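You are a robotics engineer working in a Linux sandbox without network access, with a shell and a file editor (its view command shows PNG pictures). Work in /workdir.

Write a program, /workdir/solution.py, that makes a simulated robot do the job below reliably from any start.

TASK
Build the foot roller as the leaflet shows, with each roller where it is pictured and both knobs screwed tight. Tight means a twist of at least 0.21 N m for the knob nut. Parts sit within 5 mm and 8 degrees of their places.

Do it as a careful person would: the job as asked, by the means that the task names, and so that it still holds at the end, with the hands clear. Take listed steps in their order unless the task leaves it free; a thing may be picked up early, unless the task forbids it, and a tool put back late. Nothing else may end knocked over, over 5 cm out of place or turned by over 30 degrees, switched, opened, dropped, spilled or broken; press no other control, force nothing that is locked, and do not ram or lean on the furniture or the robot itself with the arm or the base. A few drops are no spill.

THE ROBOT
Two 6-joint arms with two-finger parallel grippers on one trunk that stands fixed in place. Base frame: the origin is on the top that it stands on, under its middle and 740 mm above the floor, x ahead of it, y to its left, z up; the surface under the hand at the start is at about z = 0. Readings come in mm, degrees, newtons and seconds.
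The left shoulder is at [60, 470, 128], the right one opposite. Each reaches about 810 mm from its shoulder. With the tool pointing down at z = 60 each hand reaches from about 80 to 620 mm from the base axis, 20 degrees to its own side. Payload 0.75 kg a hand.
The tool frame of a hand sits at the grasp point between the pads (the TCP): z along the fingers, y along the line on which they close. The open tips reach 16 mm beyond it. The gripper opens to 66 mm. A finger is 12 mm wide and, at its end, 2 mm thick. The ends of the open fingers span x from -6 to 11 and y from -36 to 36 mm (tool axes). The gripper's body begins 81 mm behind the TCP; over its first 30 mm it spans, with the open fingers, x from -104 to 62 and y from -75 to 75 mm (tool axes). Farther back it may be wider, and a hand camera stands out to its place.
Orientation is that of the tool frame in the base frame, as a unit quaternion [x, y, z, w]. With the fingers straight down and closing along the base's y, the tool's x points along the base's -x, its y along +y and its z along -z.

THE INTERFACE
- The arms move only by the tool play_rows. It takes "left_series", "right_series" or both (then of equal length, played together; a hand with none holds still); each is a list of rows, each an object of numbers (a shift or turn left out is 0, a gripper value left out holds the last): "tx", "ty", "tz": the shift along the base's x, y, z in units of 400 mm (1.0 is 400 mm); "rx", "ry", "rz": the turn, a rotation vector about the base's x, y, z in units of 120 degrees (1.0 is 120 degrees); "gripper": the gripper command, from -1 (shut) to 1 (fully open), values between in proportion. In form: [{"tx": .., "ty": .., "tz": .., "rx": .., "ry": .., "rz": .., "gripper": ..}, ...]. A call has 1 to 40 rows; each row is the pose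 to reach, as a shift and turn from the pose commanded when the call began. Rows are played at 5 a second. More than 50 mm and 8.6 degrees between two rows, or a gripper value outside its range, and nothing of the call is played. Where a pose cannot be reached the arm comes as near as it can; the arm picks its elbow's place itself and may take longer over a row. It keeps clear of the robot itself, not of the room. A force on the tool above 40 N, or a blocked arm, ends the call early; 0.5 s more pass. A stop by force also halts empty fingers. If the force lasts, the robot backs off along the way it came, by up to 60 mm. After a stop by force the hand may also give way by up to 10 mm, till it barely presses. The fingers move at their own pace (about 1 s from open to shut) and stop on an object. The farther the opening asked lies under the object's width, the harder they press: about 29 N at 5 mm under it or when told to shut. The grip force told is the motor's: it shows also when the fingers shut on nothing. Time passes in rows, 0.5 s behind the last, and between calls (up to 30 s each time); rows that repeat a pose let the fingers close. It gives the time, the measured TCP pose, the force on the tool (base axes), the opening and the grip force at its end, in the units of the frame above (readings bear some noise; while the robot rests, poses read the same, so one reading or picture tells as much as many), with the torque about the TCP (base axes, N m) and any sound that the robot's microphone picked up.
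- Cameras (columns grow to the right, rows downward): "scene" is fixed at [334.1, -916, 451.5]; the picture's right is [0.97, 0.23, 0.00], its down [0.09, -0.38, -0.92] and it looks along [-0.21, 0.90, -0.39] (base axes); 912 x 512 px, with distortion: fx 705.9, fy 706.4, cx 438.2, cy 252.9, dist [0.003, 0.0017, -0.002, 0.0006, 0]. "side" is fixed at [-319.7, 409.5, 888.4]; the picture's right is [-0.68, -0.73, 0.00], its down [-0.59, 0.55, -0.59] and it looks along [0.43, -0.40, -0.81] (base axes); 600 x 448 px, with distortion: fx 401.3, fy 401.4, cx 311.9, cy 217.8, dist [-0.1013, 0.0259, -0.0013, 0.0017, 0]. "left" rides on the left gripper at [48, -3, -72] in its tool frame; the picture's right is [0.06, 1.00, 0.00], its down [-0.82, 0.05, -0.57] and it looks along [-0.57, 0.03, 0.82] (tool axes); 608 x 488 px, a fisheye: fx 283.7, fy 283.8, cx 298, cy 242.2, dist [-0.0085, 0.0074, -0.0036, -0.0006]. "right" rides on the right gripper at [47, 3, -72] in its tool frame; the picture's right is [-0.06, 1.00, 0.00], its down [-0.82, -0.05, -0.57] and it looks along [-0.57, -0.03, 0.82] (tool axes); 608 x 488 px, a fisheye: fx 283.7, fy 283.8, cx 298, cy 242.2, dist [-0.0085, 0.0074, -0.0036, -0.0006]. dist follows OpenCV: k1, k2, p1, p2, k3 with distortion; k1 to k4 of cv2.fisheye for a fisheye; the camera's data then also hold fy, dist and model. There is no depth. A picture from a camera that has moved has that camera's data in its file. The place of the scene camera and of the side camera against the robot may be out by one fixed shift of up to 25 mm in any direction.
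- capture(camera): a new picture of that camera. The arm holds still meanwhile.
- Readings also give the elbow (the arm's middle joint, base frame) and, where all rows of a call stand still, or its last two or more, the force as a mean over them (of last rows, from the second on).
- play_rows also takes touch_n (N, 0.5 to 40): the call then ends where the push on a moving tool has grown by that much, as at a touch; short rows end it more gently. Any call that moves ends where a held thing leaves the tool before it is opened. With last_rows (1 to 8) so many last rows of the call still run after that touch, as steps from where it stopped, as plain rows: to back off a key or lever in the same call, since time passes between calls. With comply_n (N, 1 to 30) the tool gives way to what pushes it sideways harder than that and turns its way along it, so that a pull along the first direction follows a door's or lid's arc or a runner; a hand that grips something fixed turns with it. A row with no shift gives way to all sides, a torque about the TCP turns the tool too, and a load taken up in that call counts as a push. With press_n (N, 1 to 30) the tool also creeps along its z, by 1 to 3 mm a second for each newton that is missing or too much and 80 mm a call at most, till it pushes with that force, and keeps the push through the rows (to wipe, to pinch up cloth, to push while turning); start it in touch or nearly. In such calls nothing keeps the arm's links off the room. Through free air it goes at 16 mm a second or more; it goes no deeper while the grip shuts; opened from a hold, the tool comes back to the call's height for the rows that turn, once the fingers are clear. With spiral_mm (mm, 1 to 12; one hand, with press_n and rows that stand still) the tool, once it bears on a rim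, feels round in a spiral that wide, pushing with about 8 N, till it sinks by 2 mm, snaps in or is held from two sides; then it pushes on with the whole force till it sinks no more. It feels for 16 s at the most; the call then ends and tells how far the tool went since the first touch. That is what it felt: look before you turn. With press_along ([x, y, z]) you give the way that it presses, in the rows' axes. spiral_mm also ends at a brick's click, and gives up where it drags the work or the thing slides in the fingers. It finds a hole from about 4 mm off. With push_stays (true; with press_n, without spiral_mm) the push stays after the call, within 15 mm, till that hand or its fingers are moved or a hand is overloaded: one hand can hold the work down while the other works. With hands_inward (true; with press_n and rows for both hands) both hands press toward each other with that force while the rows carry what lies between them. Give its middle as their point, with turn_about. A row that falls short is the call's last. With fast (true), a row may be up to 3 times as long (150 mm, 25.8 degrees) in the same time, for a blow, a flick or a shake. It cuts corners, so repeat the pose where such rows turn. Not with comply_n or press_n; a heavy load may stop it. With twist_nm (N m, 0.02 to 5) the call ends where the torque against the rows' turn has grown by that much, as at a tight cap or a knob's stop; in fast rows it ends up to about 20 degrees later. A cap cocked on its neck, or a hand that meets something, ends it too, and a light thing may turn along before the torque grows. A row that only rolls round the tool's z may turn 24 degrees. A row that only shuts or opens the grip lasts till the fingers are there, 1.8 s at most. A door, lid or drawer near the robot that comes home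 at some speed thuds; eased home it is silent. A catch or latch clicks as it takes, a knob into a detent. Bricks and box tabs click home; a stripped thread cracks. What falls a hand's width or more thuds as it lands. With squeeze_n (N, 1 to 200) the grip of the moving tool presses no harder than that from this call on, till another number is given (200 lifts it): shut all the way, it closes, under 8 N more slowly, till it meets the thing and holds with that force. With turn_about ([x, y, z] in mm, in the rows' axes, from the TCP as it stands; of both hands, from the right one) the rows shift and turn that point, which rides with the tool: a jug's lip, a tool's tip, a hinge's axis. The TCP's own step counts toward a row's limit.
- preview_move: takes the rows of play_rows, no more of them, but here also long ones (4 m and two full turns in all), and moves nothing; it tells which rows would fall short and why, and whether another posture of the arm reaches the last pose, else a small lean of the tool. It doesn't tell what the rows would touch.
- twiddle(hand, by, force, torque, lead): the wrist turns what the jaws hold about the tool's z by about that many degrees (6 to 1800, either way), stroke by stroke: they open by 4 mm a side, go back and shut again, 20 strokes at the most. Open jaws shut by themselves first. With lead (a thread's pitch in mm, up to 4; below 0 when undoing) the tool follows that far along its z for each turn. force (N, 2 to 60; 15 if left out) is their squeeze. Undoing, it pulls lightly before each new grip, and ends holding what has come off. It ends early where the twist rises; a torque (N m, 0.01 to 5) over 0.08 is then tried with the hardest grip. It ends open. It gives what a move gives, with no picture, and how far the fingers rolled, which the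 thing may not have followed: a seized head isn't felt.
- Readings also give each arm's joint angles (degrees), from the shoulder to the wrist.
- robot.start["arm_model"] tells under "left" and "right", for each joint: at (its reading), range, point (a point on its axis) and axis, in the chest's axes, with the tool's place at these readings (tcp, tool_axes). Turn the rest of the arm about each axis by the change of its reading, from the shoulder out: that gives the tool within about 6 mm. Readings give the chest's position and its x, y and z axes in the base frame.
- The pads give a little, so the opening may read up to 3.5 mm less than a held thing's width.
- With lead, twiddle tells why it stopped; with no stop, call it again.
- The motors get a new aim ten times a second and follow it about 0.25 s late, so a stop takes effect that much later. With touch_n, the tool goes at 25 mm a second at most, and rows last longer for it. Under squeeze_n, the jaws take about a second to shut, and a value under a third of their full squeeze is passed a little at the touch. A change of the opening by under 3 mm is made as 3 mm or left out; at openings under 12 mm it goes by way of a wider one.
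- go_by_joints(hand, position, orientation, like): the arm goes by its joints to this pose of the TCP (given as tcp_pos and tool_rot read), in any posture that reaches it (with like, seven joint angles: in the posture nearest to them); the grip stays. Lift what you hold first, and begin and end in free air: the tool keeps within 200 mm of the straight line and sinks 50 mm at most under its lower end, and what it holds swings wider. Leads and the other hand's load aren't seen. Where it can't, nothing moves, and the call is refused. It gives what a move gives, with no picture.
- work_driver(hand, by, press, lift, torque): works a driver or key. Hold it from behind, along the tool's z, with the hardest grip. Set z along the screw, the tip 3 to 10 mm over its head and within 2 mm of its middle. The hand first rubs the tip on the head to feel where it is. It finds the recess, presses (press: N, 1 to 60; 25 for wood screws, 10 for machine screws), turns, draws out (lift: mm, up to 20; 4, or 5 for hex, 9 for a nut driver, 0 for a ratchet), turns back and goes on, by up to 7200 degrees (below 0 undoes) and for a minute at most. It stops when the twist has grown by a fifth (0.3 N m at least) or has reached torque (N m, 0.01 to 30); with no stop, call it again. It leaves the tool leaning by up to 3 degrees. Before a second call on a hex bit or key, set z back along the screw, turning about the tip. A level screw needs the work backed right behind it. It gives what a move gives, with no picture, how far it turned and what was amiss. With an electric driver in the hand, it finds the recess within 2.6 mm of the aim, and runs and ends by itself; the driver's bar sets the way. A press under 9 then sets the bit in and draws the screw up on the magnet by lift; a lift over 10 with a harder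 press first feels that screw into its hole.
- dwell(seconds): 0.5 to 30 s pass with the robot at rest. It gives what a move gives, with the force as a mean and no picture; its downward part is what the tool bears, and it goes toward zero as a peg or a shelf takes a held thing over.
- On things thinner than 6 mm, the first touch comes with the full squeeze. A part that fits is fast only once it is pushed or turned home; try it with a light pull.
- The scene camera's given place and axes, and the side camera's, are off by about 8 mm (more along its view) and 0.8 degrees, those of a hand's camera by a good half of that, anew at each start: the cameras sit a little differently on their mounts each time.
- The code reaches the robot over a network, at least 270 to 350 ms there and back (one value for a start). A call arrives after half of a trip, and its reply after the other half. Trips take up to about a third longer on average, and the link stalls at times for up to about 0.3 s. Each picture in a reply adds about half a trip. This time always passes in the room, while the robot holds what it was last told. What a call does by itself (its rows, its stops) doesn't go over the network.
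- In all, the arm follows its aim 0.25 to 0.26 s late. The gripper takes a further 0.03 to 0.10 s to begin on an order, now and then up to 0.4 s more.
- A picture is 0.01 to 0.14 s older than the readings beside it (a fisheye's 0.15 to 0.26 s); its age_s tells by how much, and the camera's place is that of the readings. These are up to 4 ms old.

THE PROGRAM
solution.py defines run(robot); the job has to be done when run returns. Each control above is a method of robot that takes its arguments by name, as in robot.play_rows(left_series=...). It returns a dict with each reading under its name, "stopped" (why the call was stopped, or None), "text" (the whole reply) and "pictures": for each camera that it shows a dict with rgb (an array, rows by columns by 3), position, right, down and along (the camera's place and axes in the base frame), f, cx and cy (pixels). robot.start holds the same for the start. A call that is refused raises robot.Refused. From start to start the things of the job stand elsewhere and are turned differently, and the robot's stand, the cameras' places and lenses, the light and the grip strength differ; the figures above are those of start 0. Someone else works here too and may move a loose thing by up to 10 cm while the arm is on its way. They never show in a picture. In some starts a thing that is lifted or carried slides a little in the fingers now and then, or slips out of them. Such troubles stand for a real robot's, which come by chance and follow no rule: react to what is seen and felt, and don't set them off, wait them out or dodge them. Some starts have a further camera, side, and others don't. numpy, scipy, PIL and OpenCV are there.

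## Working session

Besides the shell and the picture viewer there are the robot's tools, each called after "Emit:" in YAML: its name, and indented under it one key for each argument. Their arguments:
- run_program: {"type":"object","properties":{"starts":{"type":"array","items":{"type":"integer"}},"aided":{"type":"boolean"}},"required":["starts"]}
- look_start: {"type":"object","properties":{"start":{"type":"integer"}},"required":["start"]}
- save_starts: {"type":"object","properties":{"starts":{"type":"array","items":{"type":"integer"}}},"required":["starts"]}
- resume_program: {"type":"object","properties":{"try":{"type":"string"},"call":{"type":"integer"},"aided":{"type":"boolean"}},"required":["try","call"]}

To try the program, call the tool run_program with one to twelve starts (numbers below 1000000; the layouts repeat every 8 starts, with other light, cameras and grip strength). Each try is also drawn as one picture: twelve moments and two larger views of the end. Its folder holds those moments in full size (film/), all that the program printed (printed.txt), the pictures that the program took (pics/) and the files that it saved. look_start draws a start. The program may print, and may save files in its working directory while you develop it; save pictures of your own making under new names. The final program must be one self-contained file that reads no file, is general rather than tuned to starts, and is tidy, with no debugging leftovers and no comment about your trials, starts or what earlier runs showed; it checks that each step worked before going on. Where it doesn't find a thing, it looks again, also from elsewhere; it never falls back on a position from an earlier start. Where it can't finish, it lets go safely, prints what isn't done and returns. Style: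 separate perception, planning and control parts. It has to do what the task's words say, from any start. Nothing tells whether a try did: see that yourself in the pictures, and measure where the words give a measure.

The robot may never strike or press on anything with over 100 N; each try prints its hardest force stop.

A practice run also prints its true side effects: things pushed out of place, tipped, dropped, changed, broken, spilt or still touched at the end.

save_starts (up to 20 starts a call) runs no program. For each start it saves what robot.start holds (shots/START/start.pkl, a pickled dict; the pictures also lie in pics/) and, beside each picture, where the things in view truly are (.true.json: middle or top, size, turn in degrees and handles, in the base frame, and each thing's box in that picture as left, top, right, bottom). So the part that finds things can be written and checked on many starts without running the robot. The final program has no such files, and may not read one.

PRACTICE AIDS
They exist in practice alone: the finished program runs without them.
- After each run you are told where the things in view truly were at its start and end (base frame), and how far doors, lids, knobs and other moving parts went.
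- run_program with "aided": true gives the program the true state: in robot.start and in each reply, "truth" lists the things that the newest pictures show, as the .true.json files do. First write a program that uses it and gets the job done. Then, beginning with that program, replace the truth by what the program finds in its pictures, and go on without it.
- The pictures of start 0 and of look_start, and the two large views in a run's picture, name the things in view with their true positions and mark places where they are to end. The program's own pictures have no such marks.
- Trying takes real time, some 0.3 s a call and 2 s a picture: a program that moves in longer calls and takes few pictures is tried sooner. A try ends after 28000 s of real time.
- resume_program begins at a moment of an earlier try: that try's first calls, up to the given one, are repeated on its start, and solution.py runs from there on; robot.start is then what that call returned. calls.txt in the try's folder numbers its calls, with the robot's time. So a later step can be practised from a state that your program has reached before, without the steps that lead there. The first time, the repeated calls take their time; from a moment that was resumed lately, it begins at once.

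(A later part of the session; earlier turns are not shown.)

View /tmp/a.png

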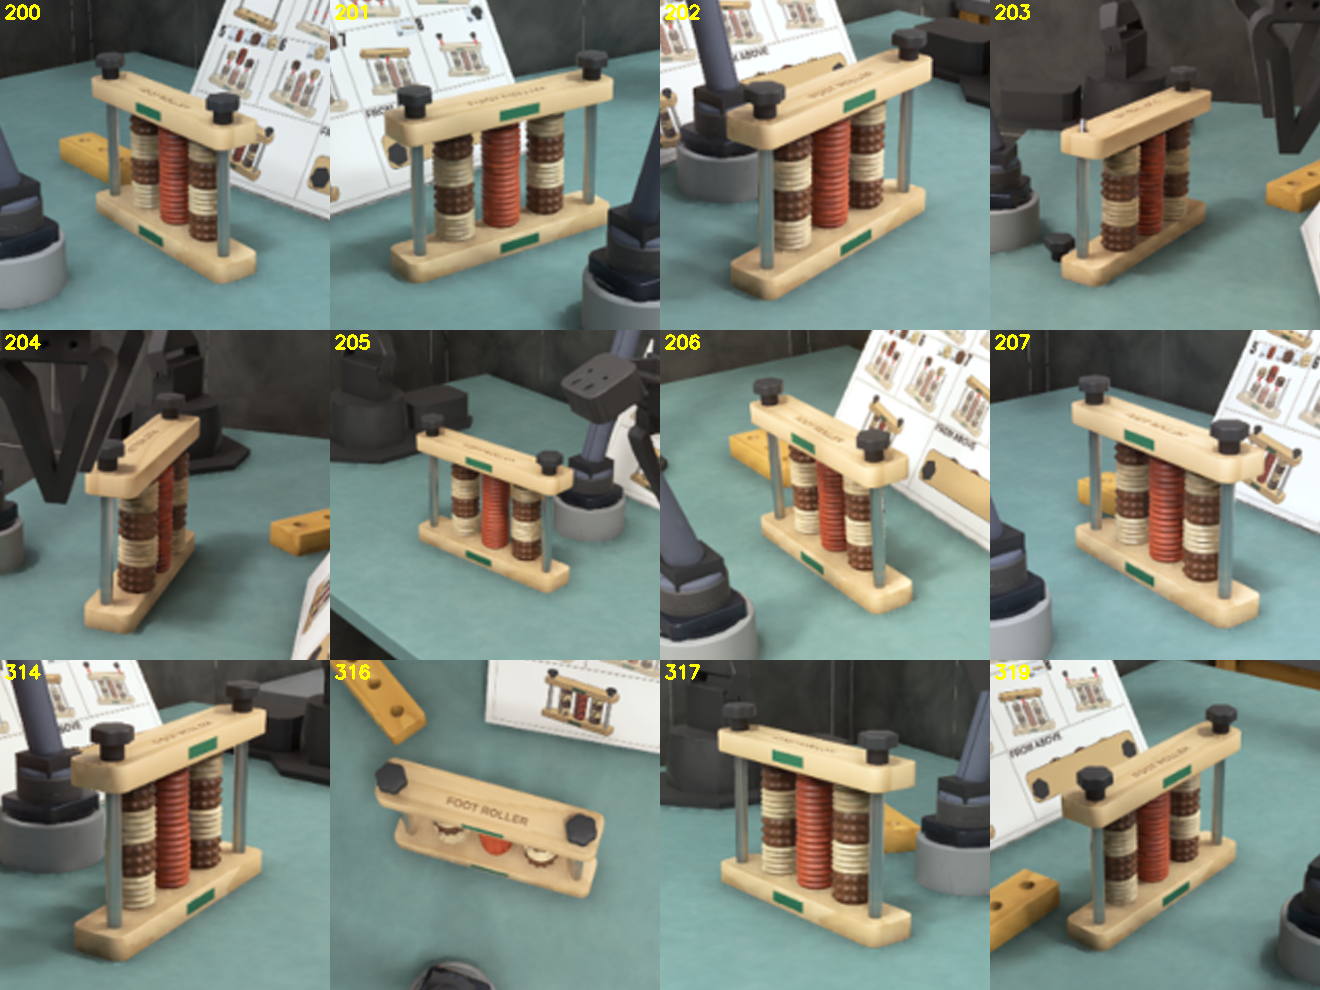

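```bash
cd /workdir; wc -l src/*; cat src/p_job.py
```

```text
   207 src/a_geometry.py
   176 src/b_parts.py
   100 src/c_camera.py
   129 src/d_calib.py
   226 src/e_fit.py
   134 src/f_find.py
   190 src/g_scene.py
   145 src/h_plan.py
   326 src/i_choose.py
   202 src/m_arm.py
   565 src/p_job.py
  2400 total
# ======================================================================================
# Control: handling the parts
# ======================================================================================

CLEAR_HEIGHT = 215.0


class Hands:
    """Looks for parts, picks them up and puts them down, with one arm on the move at a time."""

    def __init__(self, robot):
        self.kinematics = [make_kinematics(robot.start, hand) for hand in HANDS]
        self.arm, self.other = (Arm(robot, kinematics) for kinematics in self.kinematics)
        self.scene = Scene()

    def room(self, without=None):
        arm = self.arm
        things = [thing for thing in self.scene.things if thing not in (without, arm.load)]
        return Room(arm.kinematics, things, arm.opening, arm.load and arm.load.kind, arm.grip)

    def go(self, pose):
        room = self.room()
        goal = room.joints(pose)
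        if goal is None:
            raise Trouble("a pose is out of reach")
        self.arm.travel(room.route(self.arm.q, goal))

    def rise(self, height, step=20.0):
        """Go straight up, as far as reach allows."""
        arm, room = self.arm, self.room()
        for way in np.arange(height, 2, -8):
            q = arm.kinematics.joints(raised(arm.pose, way))
            if q is not None and room.span(q) < LONGEST_SPAN + 5 and np.all((JOINT_LOW < q) & (q < JOINT_HIGH - 2)):
                arm.move(raised(arm.pose, way), step, lead=1)
                return

    def park(self):
        self.go(survey_pose(self.arm.kinematics, *AT_REST))

    def use(self, hand):
        """Change over to this hand; the other one gets out of the way unless it steadies the frame."""
        if self.arm.hand != hand:
            if not self.arm.steadying:
                self.park()
            self.arm, self.other = self.other, self.arm
            self.scene.things = self.scene.beside(self.arm.body) + [self.other.body]

    def withdraw(self):
        """Lift the hands clear of the work; one that carries nothing opens first."""
        for arm in [self.arm] + [self.other] * self.other.steadying:
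            self.use(arm.hand)
            if arm.load is None and arm.squeezing:
                arm.relax()
                arm.set_opening(min(arm.opening + 18, FULL_OPENING))
            arm.steadying = False
            self.rise(min(CLEAR_HEIGHT - arm.pose[2, 3], 40), 8)
            self.rise(ABOVE_ALL - arm.load.heights.min() if arm.load else CLEAR_HEIGHT - arm.pose[2, 3])

    @contextmanager
    def trying(self, pose):
        """If what follows fails, planning will prefer other tool poses to this one."""
        try:
            yield
        except Trouble:
            self.scene.mishaps.append(pose)
            raise

    def survey(self):
        """Picture the table from many sides, calibrate the arms from that and find the things."""
        arms, views = (self.arm, self.other), []
        calibration = Calibration({arm.hand: arm.kinematics for arm in arms})

        def visit(arm, *spot):
            arm.travel([arm.q, arm.kinematics.joints(survey_pose(arm.kinematics, *spot))])

        for arm in arms:
            arm.travel([arm.q, arm.q - (0, max(285 - arm.pose[2, 3], 5) / 7, 0, 0, 0, 0)])
            visit(arm, *AT_REST)
        for variation in ((0, 0, 0, 0, 0, 0), (-20, -8, 15, 25, 4, 0), (10, -15, 5, -25, 8, 0)):
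            for arm in arms:
                tools, pictures = [], []
                for spot in SURVEY:
                    visit(arm, *np.add(spot, variation))
                    tools.append(stated_tool(arm.reply, arm.hand))
                    pictures.append(arm.picture())
                visit(arm, *AT_REST)
                if not any(variation):
                    arm.kinematics.fit_mount(tools, [stated_camera(picture) for picture in pictures])
                    arm.kinematics.camera_cast = colour_cast(pictures)
                for picture in pictures:
                    views.append(View(picture, arm.kinematics, arm.opening))
                    calibration.add(views[-1])
            if calibration.solve():
                self.scene = Scene()
                self.scene.take_stock(views[-2 * len(SURVEY):])
                self.scene.things.append(self.other.body)
                if not self.scene.missing:
                    return
        if self.scene.missing[FRAME]:
            raise Trouble("the frame was not found")

    def search(self, near, thorough):
        """Look around a spot with the free hands, and on over the whole table if thorough or something is missing."""
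        carrying = [arm.hand for arm in (self.arm, self.other) if arm.load]
        spots = [(kinematics.hand, number, survey_pose(kinematics, *spot)) for kinematics in self.kinematics
                 for number, spot in enumerate(SURVEY) if kinematics.hand not in carrying]
        spots.sort(key=lambda spot: norm(apply(spot[2], (-90, 0, 250)) - near * (1, 1, 0)))
        views = []
        for group in (spots,) if thorough else (spots[:5], spots[5:12], spots[12:]):
            for hand, _, pose in sorted(group, key=lambda spot: (spot[0] != self.arm.hand, spot[1])):
                self.use(hand)
                if self.arm.opening < FULL_OPENING - 4:
                    self.arm.set_opening(FULL_OPENING)
                self.go(pose)
                views.append(self.arm.look())
            self.scene.review(views)
            if not self.scene.missing:
                break
        for hand in carrying:
            self.use(hand)

    def sight(self, thing, first):
        """Look at a thing that is to be gripped; it must still be about where it was."""
        scene, before, view = self.scene, replace(thing), self.arm.look()
        if first:
            scene.review([view])
        seen = thing in scene.things and scene.track(thing.carrier or thing, [view])
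        if thing.carrier and thing.kind is not CHEEK:
            seen = scene.track_seated(thing, [view])
        if not seen:
            if not (thing.carrier and thing.kind is CHEEK):
                scene.things = scene.beside(thing)
            raise Trouble(f"the {thing.kind.name} is not where it was")
        if norm(thing.middle - before.middle) > 10 or thing.pose[:3, 0] @ before.pose[:3, 0] < 0:
            raise Trouble(f"the {thing.kind.name} has been moved")

    def close_on(self, grasp):
        """Bring the fingers around a thing, looking at it on the way, and shut them."""
        self.use(grasp.hand)
        arm, thing = self.arm, grasp.thing
        thing.pose = grasp.pose @ grasp.grip
        with self.trying(grasp.pose):
            arm.set_opening(grasp.opening)
            self.go(self.room(thing).highest(grasp.entry @ grasp.pose, max(200 - grasp.pose[2, 3], 80)))
            self.sight(thing, first=True)
            over = thing.crown + 30 - grasp.pose[2, 3] + NUT.height * (thing.kind is CHEEK)
            arm.move(grasp.entry @ raised(thing.pose @ inv(grasp.grip), over), rest=2)
            self.sight(thing, first=False)
            pose = thing.pose @ inv(grasp.grip)
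            arm.settle(grasp.entry @ raised(pose, over), across=1.6, height=5, tilt=1.2, spin=1.5, tries=3)
            arm.move(grasp.entry @ raised(pose, 1.5), 9, lead=1)
            if grasp.entry[:3, 3].any():
                arm.move(pose, 4, lead=1)
            arm.settle(pose, across=1.1, height=1.8 if thing.upright else 1.0, tilt=1.2, spin=1.5, tries=4)
            miss = apply(inv(arm.pose), pose[:3, 3])
            if norm(miss) < 7 + 0.4 * norm(grasp.entry[:3, 3]):
                arm.set_opening(0)
            if not arm.squeezing or abs(arm.opening - thing.kind.width) > 4.5:
                arm.set_opening(grasp.opening)
                raise Trouble(f"the {thing.kind.name} was not gripped")
        return shift(miss[0], 0, miss[2]) @ grasp.grip

    def pick(self, grasp):
        grip = self.close_on(grasp)
        arm, thing = self.arm, grasp.thing
        arm.load, arm.grip, arm.first_grip, thing.carrier = thing, grip, grip, arm.body
        arm.move(grasp.entry @ raised(arm.pose, 32), 6, lead=1)
        self.rise((ABOVE_ALL if thing.upright else 70) - thing.heights.min())
        self.check_grip(arm.look())

    def check_grip(self, view):
        self.scene.track_held(self.arm.load, view)
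        self.arm.grip = inv(view.tool) @ self.arm.load.pose

    def release(self, margin=10.0):
        """Let go of the held part and lift the fingers off it."""
        arm, thing = self.arm, self.arm.load
        arm.relax()
        arm.load = thing.carrier = None
        arm.set_opening(thing.kind.width + margin)
        self.rise(max(thing.crown + 22 - arm.pose[2, 3], 15), 8)

    def put_down(self, goal):
        """Set the held part on a free spot of the table."""
        arm, thing = self.arm, self.arm.load
        choice = choose_put_down(arm.kinematics, self.scene, thing, arm.grip, goal)
        if choice.cost == np.inf:
            raise Trouble(f"there is no room to put the {thing.kind.name} down")
        spot = choice.pose @ inv(set_down_pose(thing.kind, arm.grip))
        self.scene.mishaps.append(choice.pose)
        self.go(raised(choice.pose, 45))
        self.check_grip(arm.look())
        pose = spot @ set_down_pose(thing.kind, arm.grip)
        arm.move(raised(pose, 9), 9)
        arm.settle(raised(pose, 7), across=4, height=3, tilt=0.5, tries=4)
        arm.move(raised(pose, -0.5), 1.5, lead=1, touching=True)
        self.release(18)
        thing.pose = shift(*(thing.core - Thing(thing.kind, pose @ arm.grip).core)[:2], 0) @ pose @ arm.grip

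    def relay(self, parts, goal):
        """Set one of these parts down anew, handier for its goal; False if none can be taken."""
        grasp = choose_relay(self.kinematics, self.scene, parts, goal)
        if grasp.cost < np.inf:
            self.pick(grasp)
            self.put_down(goal)
        return grasp.cost < np.inf


# ======================================================================================
# Control: the assembly
# ======================================================================================

ATTEMPTS = 8
NUDGES = np.array([(0, 0), (0, 0), (0, 1), (0, -1), (1, 0), (-1, 0)])
WIGGLES = {CHEEK: (9, 2.0), NUT: (7.5, 1.2)}  # how far past the mouth, and how wide
MOST_STROKES = 30
MOST_LEAN = 1.0  # up to this, the chamfers lead an axle into its hole in the cheek
FRAME_WEIGHT = 7.5  # N as read; no single part pulls the hand down as much
TIGHT = 0.44  # N m as read; less the joint's friction, that is well over the 0.21 that is asked for


class Builder(Hands):
    """Fills the leaflet's places one by one."""

    def __init__(self, robot):
        super().__init__(robot)
        self.places = leaflet_places()

    def axle_of(self, place):
        return next(p.part for p in self.places if p.kind is AXLE and p.foot[:2] == place.foot[:2])

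    def level(self, part):
        """Height of a part's foot over the frame's."""
        return part.foot[2] - self.scene.frame.foot[2]

    def spot(self, place):
        return place.pose(self.scene.frame, 0)[:3, 3]

    def target(self, place, spin, height, nudge=(0, 0)):
        """The tool's pose that has the held part in line with its place, at this height.

        A roller meets its axle's top wherever that leans to; farther down it stands the axle upright.
        """
        pose = place.pose(self.scene.frame, height, spin)
        if place.kind in ROLLERS and height > AXLE_TOP - 20:
            axle = self.axle_of(place)
            pose[:3, 3] = axle.foot + axle.axis * (height - SOCKET_FLOOR)
        return shift(*nudge, 0) @ pose @ inv(self.arm.grip)

    def measure_frame(self, view):
        """Measure the held part and the frame; True if the frame is about where it was."""
        frame, before = self.scene.frame, self.scene.frame.pose
        if self.arm.load:
            self.check_grip(view)
        seen = self.scene.track(frame, [view]) or self.scene.relocate(frame, [view])
        change = difference(before, frame.pose)
        if self.arm.load and self.arm.load.kind is CHEEK and norm(change) < 5:
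            self.scene.move(frame, moved(before, change / 4))  # the cheek hides most of the frame
        return seen and norm(change) < 10

    def straighten(self, axle, grasp):
        """Take hold of a top roller where its leaning axle has it, and bring it over the socket."""
        arm, part = self.arm, grasp.thing
        offset = shift(*axle.axis[:2] * (part.middle[2] - axle.foot[2]), 0)
        grip = self.close_on(replace(grasp, pose=offset @ part.pose @ inv(grasp.grip)))
        part.pose = inv(offset) @ part.pose
        goal = raised(part.pose, 3) @ inv(grip)
        arm.move(goal, 1.5, lead=1, touching=True)
        arm.settle(goal, grip[:3, 3], height=3, tilt=1.5, tries=3)
        arm.set_opening(grasp.opening)
        self.withdraw()

    def true_up(self, axle):
        """Look at a filled axle from above, and right it if it would miss its hole in the cheek."""
        scene, place = self.scene, [p for p in self.places if p.kind in ROLLERS and self.axle_of(p) is axle][-1]
        for _ in range(3):
            place.part.pose = place.pose(scene.frame, place.foot[2])
            grasp = choose_regrip(self.kinematics, scene, place.part)
            if grasp.cost == np.inf:
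                return
            place.part.pose = grasp.pose @ grasp.grip
            self.use(grasp.hand)
            with self.trying(grasp.pose):
                self.go(raised(grasp.pose, 85))
            view = self.arm.look()
            if not (self.measure_frame(view) and scene.track_seated(axle, [view], 0.44)):
                scene.mishaps.append(grasp.pose)
            elif angle_between(axle.axis, UP) > MOST_LEAN:
                self.straighten(axle, grasp)
            else:
                return

    def study(self, place, grasp):
        """Measure the frame with the hand that is to bring a part, while its camera has a free view."""
        self.use(grasp.hand)
        self.arm.set_opening(grasp.opening)
        pose = choose_delivery(self.arm.kinematics, self.scene, place, grasp.grip).pose
        with self.trying(pose):
            self.go(hover_pose(self.room(), pose, place.kind))
            if not self.measure_frame(self.arm.look()):
                raise Trouble("the frame is not where it was")

    def fetch(self, place):
        """Pick up a part for this place, first standing it up or passing it on if need be."""
        for _ in range(5):
            grasp = choose_fetch(self.kinematics, self.scene, place)
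            if grasp.cost < np.inf:
                if place.kind is CHEEK:
                    self.study(place, grasp)
                self.pick(grasp)
                return
            parts, goal = self.scene.unused(place.kind), self.spot(place)
            if not (self.relay(parts, goal) or self.relay(self.scene.crowding(parts), goal)):
                break
        for part in self.scene.unused(place.kind):  # they may have been misread; the next search finds them anew
            self.scene.things.remove(part)
        raise Trouble(f"no {place.kind.name} can be fetched")

    def give_back(self, place, reason):
        """Put the held part down, so that the next attempt takes it anew."""
        self.put_down(self.spot(place))
        raise Trouble(f"the {place.name} {reason}")

    def approach(self, place):
        """Carry the held part to where the camera sees its place, and measure both."""
        arm, scene = self.arm, self.scene
        for _ in range(3):
            if badly_held(place.kind, arm.grip, arm.first_grip):
                self.give_back(place, "has shifted in the fingers")
            delivery = choose_delivery(arm.kinematics, scene, place, arm.grip, arm.load)
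            if delivery.cost == np.inf:
                raise Trouble(f"the place of the {place.name} cannot be reached with this grip")
            room = self.room()
            hover = hover_pose(room, delivery.pose, place.kind)
            with self.trying(delivery.pose):
                if place.kind is AXLE and norm(difference(arm.pose, hover) * (1, 1, 0, 1, 1, 1)) > 15:
                    self.go(room.highest(hover, 115))
                    if not self.measure_frame(arm.look()):
                        continue
                    hover = hover_pose(room, self.target(place, delivery.spin, BOARD_TOP), AXLE)
                    arm.move(hover, 18, rest=2)
                else:
                    self.go(hover)
            view = arm.look()
            if not self.measure_frame(view):
                scene.mishaps.append(delivery.pose)
                continue
            if place.kind in ROLLERS:
                scene.track_seated(self.axle_of(place), [view])
            if norm(difference(self.target(place, delivery.spin, HANDLING[place.kind].mouth), delivery.pose)) < 9:
                return delivery
        raise Trouble("the frame was not seen clearly")

    def line_up(self, place, spin, nudge):
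        """Bring the held part just over the mouth of its place."""
        arm, height = self.arm, HANDLING[place.kind].mouth + 7
        if place.kind is not AXLE:
            arm.move(self.target(place, spin, max(self.level(arm.load) - 15, height + 5), nudge), 15)
        for _ in range(4):
            goal = self.target(place, spin, height, nudge)
            if norm(difference(arm.pose, goal)) > 4:
                arm.move(goal, 8)
            arm.settle(goal, arm.grip[:3, 3], height=2, spin=0.35 if place.kind is CHEEK else 3)
            if arm.pushing:
                self.rise(15, 6)
            self.check_grip(arm.look())
            miss = (self.target(place, spin, height, nudge) @ arm.grip)[:3, 3] - arm.load.foot
            if norm(miss[:2]) < 1.3 and abs(miss[2]) < 4:
                return

    def highest_hole(self, holes):
        """Measure the held cheek for the level of the highest of these holes in its underside."""
        self.check_grip(self.arm.look())
        return apply(inv(self.scene.frame.pose) @ self.arm.load.pose, [(*at, 0) for at in holes])[:, 2].max()

    def enter(self, place, spin, depth, nudge):
        """Lower the held part so far past the mouth; True if it went in."""
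        arm, mouth = self.arm, HANDLING[place.kind].mouth
        if place.kind in WIGGLES:
            way, width = WIGGLES[place.kind]
            arm.move(self.target(place, spin, mouth + 2, nudge), 3, lead=1, touching=True)
            arm.wiggle(self.target(place, spin, mouth - way, nudge), width)
        arm.move(self.target(place, spin, mouth - depth, nudge), 3, lead=1, touching=True)
        if place.kind is not CHEEK:
            return self.level(arm.load) < mouth - 0.45 * depth
        # Pushed on with only one stud in its hole, the cheek would wedge.
        return self.highest_hole(STUDS) < mouth - 3

    def back_out(self, place):
        """Lift the held part off its place; if the frame comes along, set it down again."""
        arm = self.arm
        arm.relax()
        low = arm.pose
        self.rise(HANDLING[place.kind].mouth + 25 - self.level(arm.load), 6)
        if arm.force[2] < -FRAME_WEIGHT:
            arm.move(low, 3, touching=True)
            self.scene.things.remove(arm.load)
            self.release()
            raise Trouble(f"the {place.name} is wedged")

    def work_home(self, place, nudge):
        """Work the cheek down over the axles; if one stays in its way, put it aside again."""
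        height = self.highest_hole(SOCKETS)
        for _ in range(2):
            if height > SHOULDER + 4:
                self.arm.wiggle(self.target(place, 0, SHOULDER - 2, nudge))
                height = self.highest_hole(SOCKETS)
        if height > AXLE_TOP - 3:
            self.back_out(place)
            self.give_back(place, "does not go down over the axles")

    def insert(self, place):
        """Bring the held part down into or onto its place; it is still held afterward."""
        arm, mouth = self.arm, HANDLING[place.kind].mouth
        for _ in NUDGES:
            delivery = self.approach(place)
            nudge = NUDGES[place.misses % len(NUDGES)] * (1.2 if place.kind is NUT else 2.5)
            self.line_up(place, delivery.spin, nudge)
            depth = min(mouth - delivery.height + 0.5, 13)
            if self.enter(place, delivery.spin, depth, nudge):
                goal = self.target(place, delivery.spin, delivery.height, nudge)
                if self.level(arm.load) > delivery.height + 1.5:
                    arm.move(goal, 6, touching=True)
                if place.kind is CHEEK:
                    self.work_home(place, nudge)
                    return
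                self.check_grip(arm.look())
                if self.level(arm.load) < mouth - 0.5 * depth and angle_between(arm.load.axis, UP) < 5:
                    if place.kind in ROLLERS:
                        arm.settle(goal, arm.grip[:3, 3], across=1.0, height=3, tilt=1.5, tries=2)
                    if place.kind is NUT:
                        arm.touch_down()
                    return
            place.misses += 1
            self.back_out(place)
            if place.kind is NUT and place.misses % 2 == 0:
                with self.trying(delivery.pose):
                    self.give_back(place, "misses its stud and may have swung in the fingers")
        self.scene.mishaps.append(delivery.pose)
        raise Trouble(f"the {place.name} does not go into place")

    def inspect(self, place):
        """Look whether a part sits at this place: from where the hand is, then from either side."""
        scene = self.scene
        for pose in itertools.chain([None], side_views(self.room(), scene.frame, place)):
            if pose is not None:
                self.go(pose)
            view = self.arm.look()
            place.part = scene.find_on(scene.frame, place.kind, place.foot, [view])
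            self.measure_frame(view)
            if place.part:
                return

    def bring(self, place):
        """Fetch a part, set it at its place and see that it sits there."""
        if self.arm.load is None:
            for nut in hemmed_in(self.kinematics, self.scene, self.places) if place.kind is not NUT else ():
                self.relay([nut], nut.foot)
            for axle in self.scene.all_of(AXLE) if place.kind is CHEEK else ():
                self.true_up(axle)
            self.fetch(place)
        self.insert(place)
        self.scene.things.remove(self.arm.load)
        self.release(18 if place.kind is NUT else 10)
        self.rise(CLEAR_HEIGHT - 10 - self.arm.pose[2, 3])
        self.inspect(place)
        if place.part is None:
            raise Trouble(f"the {place.name} is not seen at its place")

    def tighten(self, place):
        """Screw a nut down with one hand while the other keeps the frame from turning."""
        nut = place.part
        steady, grasp = choose_tightening(self.kinematics, self.scene, place)
        if grasp.cost == np.inf:
            raise Trouble(f"the {place.name} cannot be reached for turning")
        nut.pose = grasp.pose @ grasp.grip
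        self.close_on(steady)
        self.arm.steadying = True
        self.close_on(replace(grasp, pose=nut.pose @ inv(grasp.grip)))
        with self.trying(grasp.pose):
            self.turn_home(nut.pose @ inv(grasp.grip), grasp.opening)
        self.arm.relax()
        self.arm.set_opening(grasp.opening)
        self.rise(25, 8)
        seen = self.scene.track_seated(nut, [self.arm.look()])
        self.withdraw()
        if not seen or self.level(nut) > CHEEK_TOP + 3.5:
            raise Trouble(f"the {place.name} is not seen to sit on the cheek")

    def turn_home(self, start, opening):
        """Turn the gripped nut stroke by stroke, and by small steps once it bears, till it is tight."""
        arm, home = self.arm, self.arm.q[5]
        lowest = self.scene.frame.foot[2] + CHEEK_TOP + HANDLING[NUT].hold + 1
        for stroke in range(MOST_STROKES):
            if stroke % 6 == 0 and start[2, 3] > lowest + 2:
                arm.move(raised(arm.pose, -1.0), 1, lead=1, touching=True)
            arm.roll(home + STROKE, 15, twist_nm=0.12)
            while arm.q[5] < home + STROKE - 6 and arm.twist < TIGHT:
                arm.roll(max(arm.aim[5], arm.q[5]) + 4, 2)
            if abs(arm.opening - NUT.width) > 4.5:
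                raise Trouble("the knob nut is no longer between the fingers")
            if arm.twist >= TIGHT:
                return
            arm.set_opening(opening)
            arm.roll(home, 22)
            goal = raised(start, max(-stroke / 3, lowest - start[2, 3]))
            arm.settle(goal, across=1.8, height=2.5, tilt=1.5, tries=2)
            arm.set_opening(0)
        raise Trouble("the knob nut does not come tight")

    def recover(self, place, attempt):
        """Get clear, and look how things stand before the next attempt."""
        near = self.arm.pose[:3, 3]
        for arm in (self.arm, self.other):
            self.scene.things = [t for t in self.scene.things if t.carrier is not arm.body or t is arm.load]
        if place.part not in self.scene.things:
            place.part = None
        self.withdraw()
        if not place.part and self.scene.missing[place.kind] and norm((near - self.spot(place))[:2]) < 50:
            self.inspect(place)
        self.search(near, thorough=attempt % 3 == 0)
        if self.arm.load and attempt % 2 == 0:
            self.put_down(self.spot(place))

    def complete(self, place):
        for attempt in range(ATTEMPTS):
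            try:
                if attempt:
                    self.recover(place, attempt)
                if place.part is None:
                    self.bring(place)
                if place.kind is NUT:
                    self.tighten(place)
                place.done = True
                return
            except Trouble as trouble:
                print(f"{place.name}: {trouble}")

    def build(self):
        self.survey()
        for place in self.places:
            self.complete(place)
            if not place.done and place.kind is not NUT:
                return

    def finish(self):
        """Put down what is still held and take the hands away."""
        for arm in (self.arm, self.other):
            if arm is self.arm or arm.load:
                self.use(arm.hand)
                self.withdraw()
                if self.arm.load:
                    self.put_down(self.arm.pose[:3, 3])
        self.park()


def run(robot):
    builder = Builder(robot)
    for step in (builder.build, builder.finish):
        try:
            step()
        except Trouble as trouble:
            print(f"Stopped: {trouble}")
    undone = [place.name for place in builder.places if not place.done]
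    print("Not done: " + ", ".join(undone) if undone else "The foot roller is built and both knobs are tight.")
```

```bash
cd /workdir; cat src/h_plan.py src/i_choose.py
```

```text
# ======================================================================================
# Planning: clearance and routes
# ======================================================================================

FULL_OPENING = 66.0
LONGEST_SPAN = 594.0
FOREARM_RADIUS = 48.0
ABOVE_ALL = STUD_TOP + 22

POLE_FOOT = Kind("pole", (Piece(54, 0, 48), Piece(40, 48, 105)))
POLE_TUBE = Kind("pole", (Piece(27, 0, 700),))
ARM_BASE = Kind("base", (Piece(105, -30, 6), Piece(68, 0, 86), Piece(10, 0, 68, (-130, 0), (55, 42))))
KEEP_OUT = Solids([Thing(Kind("zone", (Piece(119, -200, -42),)), np.eye(4))])  # the arm's own guard
GRIPPER = Kind("gripper", (Piece(4, -45, 16, core=(12, 34)), Piece(11, -102, -45, core=(15, 65)),
                           Piece(14, -137, -95, (-65, 0), (27, 10)), Piece(16, -98, -66, (51, 0)),
                           Piece(40, -250, -102)))
TURRET = Solids([Thing(Kind("turret", (Piece(20, -45, 24, core=(2, 34)),)), np.eye(4))])
UPPER_LINK = Solids([Thing(Kind("link", (Piece(20, 0, 70, core=(0, 34)), Piece(18, 70, 300, core=(0, 6)))),
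                           np.eye(4))])


class Trouble(Exception):
    """A step did not work as planned."""


def gripper_balls(opening):
    """Balls (x, y, z, radius) that fill the gripper, in tool axes."""
    rail = itertools.product((-15, 0, 15), np.linspace(-65, 65, 11), [-91], [11])
    bracket = itertools.product((-92, -74, -56, -38), (-10, 10), (-109, -123), [14])
    balls = [*rail, *bracket, (51, 0, -82, 16), *((0, 0, z, 40) for z in (-135, -165, -195, -215))]
    for z in (14.5, 10, 4, -3, -11, -20, -29, -38, -50, -62, -74):
        half, thick = (np.interp(-z, (-16, 40, 50), sizes) for sizes in ((6, 21, 24), (2, 19, 44)))
        radius = min(thick / 2, 10)
        for x in np.linspace(radius - half, half - radius, 3):
            for y in np.linspace(radius, thick - radius, 3 if thick > 20 else 1):
                balls += [(x, side * (opening / 2 + y), z, radius) for side in (-1, 1)]
    return np.array(balls, float)


def skin_balls(kind):
    """Small balls over the surface of a thing, in its own axes."""
    balls = []
    for piece in kind.pieces:
        ring = piece.points[piece.corners:2 * piece.corners, :2]
        ring = np.r_[ring, ring[:1]]
        run = np.r_[0, np.cumsum(norm(np.diff(ring, axis=0), axis=1))]
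        for stop in np.arange(0, run[-1], 9):
            for z in np.linspace(piece.low, piece.high, int((piece.high - piece.low) / 14) + 2):
                balls.append([*(np.interp(stop, run, c) for c in ring.T), z, 0.5])
    return np.array(balls)


class Room:
    """The room that one hand has among the things, with what it holds."""

    def __init__(self, kinematics, things, opening, load=None, grip=None):
        self.kinematics = kinematics
        self.balls = gripper_balls(opening)
        self.own = len(self.balls)
        if load is not None:
            skin = skin_balls(load)
            self.balls = np.r_[self.balls, np.c_[apply(grip, skin[:, :3]), skin[:, 3]]]
        x, y, _ = kinematics.shoulder
        things = [thing for thing in things if thing.carrier is not kinematics]
        self.solids = Solids([*things, Thing(ARM_BASE, shift(x, y, 0)), Thing(ARM_BASE, shift(x, -y, 0)),
                              Thing(POLE_FOOT, np.eye(4)), Thing(POLE_TUBE, shift(0, 0, 90) @ turn(1, -20))])

    def span(self, q):
        return norm(self.kinematics.frames(q)[4][:3, 3] - self.kinematics.shoulder)

    def joints(self, pose):
        """Joint angles for a pose that is well within reach, else None."""
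        q = self.kinematics.joints(pose, 2)
        if q is None or q[4] < 14 or np.any((q < JOINT_LOW + 3) | (q > JOINT_HIGH - 3)):
            return None
        return q if self.span(q) < LONGEST_SPAN else None

    def gap(self, q):
        """The least distance between the hand or the forearm and anything else."""
        if q is None:
            return -np.inf
        frames = self.kinematics.frames(q)
        points = apply(frames[6] @ inv(self.kinematics.true_mount), self.balls[:, :3])
        as_read = apply(self.kinematics.read_tool(q), self.balls[:self.own, :3]) - self.kinematics.shoulder
        distance = np.min([self.solids.distance(points), 3 * points[:, 2] - 2 * self.balls[:, 3],
                           TURRET.distance(apply(inv(frames[1]), points)),
                           UPPER_LINK.distance(apply(inv(frames[1] @ turn(1, q[1])), points))], axis=0)
        distance[:self.own] = np.minimum(distance[:self.own], KEEP_OUT.distance(as_read))
        forearm = np.linspace(frames[2][:3, 3], frames[4][:3, 3], 16)[:-1]
        return min((distance - self.balls[:, 3]).min(), self.solids.distance(forearm).min() - FOREARM_RADIUS)

    def gap_at(self, pose):
        return self.gap(self.joints(pose))

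    def highest(self, pose, rise):
        """The pose raised by so much, or by as much of it as the arm's reach and room allow."""
        least = min(self.gap_at(pose), 3.0)
        for height in np.r_[np.arange(10, rise, 10), rise]:
            if self.joints(raised(pose, height)) is None or self.gap_at(raised(pose, height)) < least - 1:
                return raised(pose, max(height - 10, 0))
        return raised(pose, rise)

    def lifted(self, q, rise):
        """A posture that much higher, with the fingers leaning outward as far as reach demands."""
        pose = raised(self.kinematics.tool(q), rise)
        for lean in (0, 12, 24, 36):
            high = self.joints(moved(pose, np.r_[0, 0, 0, -lean * turn(2, q[0])[:3, 1]]))
            if high is not None:
                return high
        return None

    def route(self, start, goal, margin=16.0):
        """Postures from start to goal, with room all along the straight ways between them."""
        weights = np.array([7.0, 7.0, 6.0, 3.5, 3.5, 1.5])
        ends = [(q, min(self.gap(q), margin) - 1.5) for q in (start, goal)]

        def roomy(q):
            return self.gap(q) > min(margin, *(gap + 0.15 * norm((q - end) * weights) for end, gap in ends))

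        def passable(a, b):
            return all(roomy(q) for q in np.linspace(a, b, int(norm((a - b) * weights) / 14) + 2))

        if passable(start, goal):
            return [start, goal]
        chance = np.random.default_rng(0)
        nodes = [self.lifted(q, rise) for q in np.linspace(start, goal, 4) for rise in (25, 60, 110, 170)]
        nodes += [self.lifted(q + chance.normal(size=6) * 70 / weights, chance.uniform(0, 150))
                  for q in np.linspace(start, goal, 40)]
        nodes = np.array([start, goal] + [q for q in nodes if q is not None and roomy(q)])
        costs = norm((nodes[:, None] - nodes) * weights, axis=2) + 40
        costs[0, 1] = np.inf
        for _ in range(150):
            before = dijkstra(costs, indices=0, return_predecessors=True)[1]
            if before[1] < 0:
                break
            way = [1]
            while way[0]:
                way.insert(0, before[way[0]])
            barred = next(((a, b) for a, b in zip(way, way[1:]) if not passable(nodes[a], nodes[b])), None)
            if barred is None:
                return list(nodes[way])
            costs[barred] = np.inf
        raise Trouble("there is no free way for the hand")


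# ======================================================================================
# Planning: how to take a part and how to bring it to its place
# ======================================================================================


@dataclass(frozen=True)
class Handling:
    """How a kind of part is held and brought in.  Heights are those of its foot over the frame's."""

    hold: float      # height of the TCP over the part's foot
    leans: tuple     # how far the fingers may lean against the part's axis, the best first
    opening: float
    mouth: float     # height at which the part meets what it goes into or onto
    hover: tuple     # where the camera sees past it: ahead, aside and above the mouth


ROLLER_LEANS = (12, 0, 22, 32, -15)
HANDLING = {AXLE: Handling(112, (15, 5, 25, 35, -8), 34, BOARD_TOP, (0, 0, 45)),
            RIBBED: Handling(21, ROLLER_LEANS, 54, AXLE_TOP, (26, 0, 42)),
            KNOBBED: Handling(21, ROLLER_LEANS, 54, AXLE_TOP, (26, 0, 42)),
            LONG: Handling(44, ROLLER_LEANS, 54, AXLE_TOP, (26, 0, 42)),
            CHEEK: Handling(20, (0, 10, 20, 30), FULL_OPENING, STUD_TOP, (30, 100, 35)),
            NUT: Handling(21, (8, 0, 16, 24, -10, 33, -22), 46, STUD_TOP, (22, 0, 18))}
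YAWS = np.arange(0.0, 360.0, 15.0)
GRIP_SPINS = {CHEEK: (0.0,), NUT: np.arange(0.0, 360.0, 60.0)}
STROKE = 120.0


@dataclass
class Place:
    """Where a part is to be set, in the frame's axes, and the part once it has been seen there."""

    name: str
    kind: Kind
    foot: tuple
    part: Thing = None
    misses: int = 0
    done: bool = False

    def pose(self, frame, height, spin=0.0):
        return frame.pose @ standing(*self.foot[:2], spin, height)


def leaflet_places():
    """All places, in the leaflet's order."""
    sides = ("left", "middle", "right")
    places = [Place(f"{side} axle", AXLE, (*at, SOCKET_FLOOR)) for side, at in zip(sides, SOCKETS)][::-1]
    heights = [BOARD_TOP] * 3
    for number, step in enumerate(ROLLER_STEPS, 3):
        for axle, kind in step:
            places.append(Place(f"{kind.name} of step {number}", kind, (*SOCKETS[axle], heights[axle])))
            heights[axle] += kind.height
    places.append(Place(CHEEK.name, CHEEK, (0, 0, SHOULDER)))
    return places + [Place(f"{side} knob nut", NUT, (*at, THREAD_START)) for side, at in zip(sides[::2], STUDS)]


@dataclass
class Choice:
    """A pose of the tool for doing something, and how awkward it is."""

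    cost: float = np.inf
    pose: np.ndarray = None


@dataclass
class Grasp(Choice):
    hand: str = None
    thing: Thing = None
    grip: np.ndarray = None   # the thing's pose in the tool's axes
    opening: float = 0.0
    entry: np.ndarray = None  # shift with which the hand comes down and goes up


@dataclass
class Delivery(Choice):
    spin: float = 0.0
    height: float = 0.0       # at which the part is let go


def cheapest(choices):
    return min(choices, key=lambda choice: choice.cost, default=Choice())


def strain(room, poses):
    """How awkward these tool poses are; infinite if one is out of reach or lacks room."""
    postures = [room.joints(pose) for pose in poses]
    if any(q is None for q in postures) or np.abs(np.diff(postures, axis=0)).max(initial=0) > 90:
        return np.inf
    gap, span = min(room.gap(q) for q in postures), max(room.span(q) for q in postures)
    if gap < 1.5:
        return np.inf
    return (max(11 - gap, 0) / 3) ** 2 + (max(span - 530, 0) / 35) ** 2 + (np.mean(postures, 0)[5] / 110) ** 2


def distrust(scene, pose):
    """The added cost of a tool pose like one that has failed before."""
    return 5.0 * sum(norm(difference(pose, mishap)) < 28 for mishap in scene.mishaps)


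def upright_grips(kind):
    """Ways to hold an upright part: the cost, and its pose in the tool's axes."""
    handling = HANDLING[kind]
    sides = {CHEEK: ((0, 0), (0, 180)), NUT: ((0, 30), (1, 15), (1, 45), (2.5, 0))}.get(kind, ((0, 0),))
    for (cost, spin), lean in itertools.product(sides, handling.leans):
        yield cost + ((lean - handling.leans[0]) / 12) ** 2, inv(pointing_down((0, 0, handling.hold), spin, lean))


def lean_of(grip):
    """How far the fingers lean against the held part's axis."""
    return heading(-grip[(2, 0), 2])


def badly_held(kind, grip, first_grip):
    """Whether a nut has swung since it was taken, or a cheek is held off its middle or so as to hide the frame."""
    if kind is NUT:
        return abs(lean_of(grip) - lean_of(first_grip)) > 8
    return kind is CHEEK and (abs(inv(grip)[0, 3]) > 12 or not -18 < lean_of(grip) < 35)


def choose_grasp(kinematics, scene, thing, grip, pose=None):
    """The best way to come by this grip: at the given pose, else from any side of an upright thing."""
    poses = [thing.pose @ turn(2, spin) @ inv(grip) for spin in GRIP_SPINS.get(thing.kind, YAWS)]
    wide, outward = HANDLING[thing.kind].opening, (thing.middle - kinematics.shoulder) * (1, 1, 0)
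    choices = []
    for opening, setback in itertools.product((wide, wide - 7), (0, 10, 20) if norm(outward) < 160 else (0,)):
        room, entry = Room(kinematics, scene.beside(thing), opening), shift(*setback * unit(outward))
        for tool in poses if pose is None else [pose]:
            lift = np.clip(225 - tool[2, 3], 40, 90)
            cost = strain(room, [entry @ raised(tool, lift * share) for share in (0, 0.22, 0.55, 1)])
            cost += (wide - opening) / 4 + (setback / 6) ** 2 + distrust(scene, tool)
            choices.append(Grasp(cost, tool, kinematics.hand, thing, grip, opening, entry))
        if cheapest(choices).cost < 2:
            break
    return cheapest(choices)


def hover_pose(room, tool, kind):
    """From the tool's pose at the mouth, the pose from which the camera sees the place."""
    ahead, aside, above = HANDLING[kind].hover
    across = unit(tool[:3, 1] * (1, 1, 0))
    poses = [shift(*(ahead * np.cross(across, UP) + side * aside * across + above * UP)) @ tool
             for side in ((-1, 1) if aside else (0,))]
    return min(poses, key=lambda pose: strain(room, [pose])) if aside else poses[0]


def choose_delivery(kinematics, scene, place, grip, load=None):
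    """The best turn of a held part about its place's axis, and how far down the hand can take it."""
    room = Room(kinematics, scene.beside(load), place.kind.width + 9)
    mouth, seat = HANDLING[place.kind].mouth, place.foot[2]
    entrance = place.pose(scene.frame, mouth + 8)[None, :3, 3]
    choices = []
    for spin in (0.0,) if place.kind is CHEEK else YAWS:
        tool = place.pose(scene.frame, mouth, spin) @ inv(grip)
        lowest = mouth - 24 if place.kind in ROLLERS else seat
        hover = hover_pose(room, tool, place.kind)
        cost = strain(room, [raised(tool, lowest - mouth), tool, hover]) + distrust(scene, tool)
        cost += sum(2 * room.solids.hide(entrance, (pose @ kinematics.true_mount)[:3, 3], 6).any()
                    for pose in (tool, hover))
        while cost < np.inf and lowest > seat + 2 and room.gap_at(raised(tool, lowest - 8 - mouth)) > 8:
            lowest = max(lowest - 8, seat + 2)
        choices.append(Delivery(cost + (lowest - seat) / 25, tool, spin, lowest))
    return cheapest(choices)


def choose_fetch(arms, scene, place):
    """The best hand, part and grasp for filling a place."""
    best = Choice()
    for (cost, grip), kinematics in itertools.product(upright_grips(place.kind), arms):
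        parts = [thing for thing in scene.unused(place.kind)
                 if thing.upright and norm(thing.foot - kinematics.shoulder) < 720]
        if cost > best.cost or not parts:
            continue
        cost += choose_delivery(kinematics, scene, place, grip).cost
        for thing in parts:
            if cost < best.cost - 0.2:
                grasp = choose_grasp(kinematics, scene, thing, grip)
                best = cheapest([best, replace(grasp, cost=cost + grasp.cost)])
    return best


def choose_regrip(arms, scene, thing):
    """The best hand and grasp for taking hold of an upright part where it sits."""
    ways = [(cost, choose_grasp(kinematics, scene, thing, grip))
            for (cost, grip), kinematics in itertools.product(upright_grips(thing.kind), arms)]
    return cheapest(replace(grasp, cost=cost + grasp.cost) for cost, grasp in ways)


def choose_tightening(arms, scene, place):
    """A grasp on the cheek's far end, and one for the other hand from which it can turn the nut."""
    cheek, nut, end = scene.all_of(CHEEK)[0], place.part, -np.sign(place.foot[0])
    nut_grip = inv(pointing_down((0, 0, HANDLING[NUT].hold), 30))
    pairs = []
    for helper, worker in itertools.permutations(arms):
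        for along, lean in itertools.product((80, 95), (35, 45, 25)):
            steady = choose_grasp(helper, scene, cheek, inv(pointing_down((end * along, 0, 16), 90 + 90 * end, lean)))
            room = Room(worker, [*scene.beside(nut), Thing(GRIPPER, steady.pose)], HANDLING[NUT].opening)
            for spin in GRIP_SPINS[NUT] if steady.cost < np.inf else ():
                tool = nut.pose @ turn(2, spin) @ inv(nut_grip)
                sweep = [raised(tool, 5) @ turn(2, angle) for angle in np.linspace(0, STROKE + 10, 6)]
                cost = strain(room, [raised(tool, 36)] + sweep) + distrust(scene, tool)
                cost += steady.cost + ((lean - 38) / 10) ** 2 + (along - 80) / 15
                pairs.append((steady, Grasp(cost, tool, worker.hand, nut, nut_grip, HANDLING[NUT].opening, np.eye(4))))
    return min(pairs, key=lambda pair: pair[1].cost, default=(Choice(), Choice()))


# ======================================================================================
# Planning: standing a fallen part up, or passing one on by way of the table
# ======================================================================================


def set_down_pose(kind, grip):
    """The tool's pose that has a held part on the table: upright if the grip allows, else on its side."""
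    lean = lean_of(grip)
    tool = pointing_down((0, 0, 0), 0, lean if abs(lean) < 58 else lean - 90 * np.sign(lean))
    if abs(lean) < 58:
        tool = moved(tool, np.r_[0, 0, 0, swing((tool @ grip)[:3, 2], UP)])
    part = Thing(kind, tool @ grip)
    return shift(*-part.core[:2], -part.heights.min()) @ tool


def tip_excess(tool):
    """How far the tool has to go back along its z for the fingertips to clear the table."""
    return (2.5 - apply(tool, [(-6, 0, 16), (6, 0, 16)])[:, 2].min()) / -tool[2, 2]


def righting_grasps(thing):
    """Ways to take a fallen part: the cost, the tool's pose and the grip.  Leaning fingers can tip it up."""
    if thing.kind is CHEEK:
        return
    stances, floor = [thing.pose], max(thing.heights.min(), 0)
    if thing.kind in ROUND:
        stances.append(thing.pose @ shift(0, 0, thing.kind.height) @ turn(0, 180))
    for stance in stances:
        tilt = angle_between(stance[:3, 2], UP)
        yaws = [heading(stance[:3, 2])] if tilt < 160 else heading(stance[:3, 1]) + GRIP_SPINS[NUT]
        half, level = min(tilt, 90) / 2, max(90 - tilt, 0)
        ways = [(0, 0, -half), (1, 0, 7 - half)] + [(25, 0, level), (25, 180, -level)] * bool(tilt < 160)
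        offsets = (0, 22, -22) if thing.kind is AXLE else (0,)
        for yaw, (cost, about, lean), offset in itertools.product(yaws, ways, offsets):
            tool = pointing_down(thing.core + offset * stance[:3, 2], yaw + about, lean)
            back = max(tip_excess(raised(tool, -floor)),
                       tip_excess(set_down_pose(thing.kind, inv(tool) @ stance)) + 1, 4)
            tool = tool @ shift(0, 0, -back)
            yield cost + abs(offset) / 5, tool, inv(tool) @ stance


def free_spots(kinematics, scene, load, goal):
    """Spots on the table within reach, with their costs: the best have room and are near the goal."""
    x, y, _ = kinematics.shoulder
    table = cv2.convexHull(np.float32([*scene.laid_out, (x, y), (x, -y), (0, 0)]))
    spots = np.array([(*spot, 10) for spot in itertools.product(range(-200, 500, 25), range(-475, 500, 25))
                      if cv2.pointPolygonTest(table, spot, True) > 10 and 180 < norm(np.subtract(spot, (x, y))) < 620])
    tall = Room(kinematics, [thing for thing in scene.things if thing.kind in (*STANDS, LEAFLET)], 0).solids
    costs = (norm(spots[:, :2] - goal[:2], axis=1) / 60 + (np.maximum(115 - tall.distance(spots), 0) / 16) ** 2
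             + (np.maximum(65 - Solids(scene.beside(load)).distance(spots), 0) / 12) ** 2)
    return [(costs[k], spots[k, :2]) for k in np.argsort(costs)[:16]]


def choose_put_down(kinematics, scene, load, grip, goal):
    """Where and how turned to set a held part on the table, so that it can be taken again."""
    others, pose = scene.beside(load), set_down_pose(load.kind, grip)
    room = Room(kinematics, others, HANDLING[load.kind].opening, load.kind, grip)
    empty = Room(kinematics, others, HANDLING[load.kind].opening)
    choices = []
    for (cost, spot), yaw in itertools.product(free_spots(kinematics, scene, load, goal), YAWS[::2]):
        tool = standing(*spot, yaw) @ pose
        cost += strain(room, [raised(tool, 5), raised(tool, 50)]) + distrust(scene, tool)
        part = Thing(load.kind, tool @ grip)
        if cost < np.inf and not part.upright:
            cost += min((extra + strain(empty, [raised(again, 5), raised(again, 90)])
                         for extra, again, _ in righting_grasps(part)), default=0)
        choices.append(Choice(cost, tool))
    return cheapest(choices)


def hemmed_in(arms, scene, places):
    """The nuts that stand too near the frame to be taken once it is built up."""
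    later = Scene()
    later.things = [thing for thing in scene.things if thing.kind in (*STANDS, LEAFLET, NUT)]
    later.things += [Thing(p.kind, p.pose(scene.frame, p.foot[2])) for p in places if p.kind is not NUT]
    return [nut for nut in scene.unused(NUT) if nut.upright and not any(
        cost < 4.5 and cost + choose_grasp(kinematics, later, nut, grip).cost < 4.5
        for (cost, grip), kinematics in itertools.product(upright_grips(NUT), arms))]


def choose_relay(arms, scene, parts, goal):
    """The best grasp on one of these parts for setting it down anew, handier for its goal."""
    choices = []
    for thing, kinematics in itertools.product(parts, arms):
        ways = [(cost, None, grip) for cost, grip in upright_grips(thing.kind)]
        for cost, tool, grip in ways if thing.upright else righting_grasps(thing):
            grasp = choose_grasp(kinematics, scene, thing, grip, tool)
            if grasp.cost < np.inf:
                choices.append((replace(grasp, cost=cost + grasp.cost), kinematics))
    return next((grasp for grasp, kinematics in sorted(choices, key=lambda pair: pair[0].cost)[:8]
                 if choose_put_down(kinematics, scene, grasp.thing, grasp.grip, goal).cost < np.inf), Choice())


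# ======================================================================================
# Planning: where to look from
# ======================================================================================

# Views of the table: distance and bearing from the shoulder, height, and the tool's yaw, lean and roll.
SURVEY = ((260, 10, 270, 40, -5, 0), (320, 35, 255, -50, 0, 10), (330, 55, 255, 100, 0, 0),
          (420, 58, 260, 60, 10, 0), (480, 72, 255, 10, 25, 0), (400, 80, 255, -50, 0, -5),
          (380, 66, 260, -110, 0, 0), (300, 92, 270, -45, 5, -10), (190, 100, 255, 30, -5, 10),
          (200, 62, 280, 0, -15, -8), (260, 70, 255, 0, 30, 0), (330, 62, 320, 0, 10, 0))
AT_REST = (260, 10, 275, 0, 0, 0)


def survey_pose(kinematics, distance, bearing, z, yaw, lean, roll):
    inward = -np.sign(kinematics.shoulder[1])
    spot = kinematics.shoulder[:2] + distance * turn(2, inward * bearing)[:2, 0]
    return pointing_down((*spot, z), inward * (bearing + yaw), lean, inward * roll)


def side_views(room, frame, place):
    """Tool poses from which the camera sees a place from either side of the frame."""
    for side in (90, -90):
        poses = [(place.pose(frame, 230, side + aside) @ pointing_down((-110, 0, 0), 0), aside)
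                 for aside in range(-60, 61, 20)]
        best = cheapest(Choice(strain(room, [pose]) + (aside / 40) ** 2, pose) for pose, aside in poses)
        if best.cost < np.inf:
            yield best.pose
```

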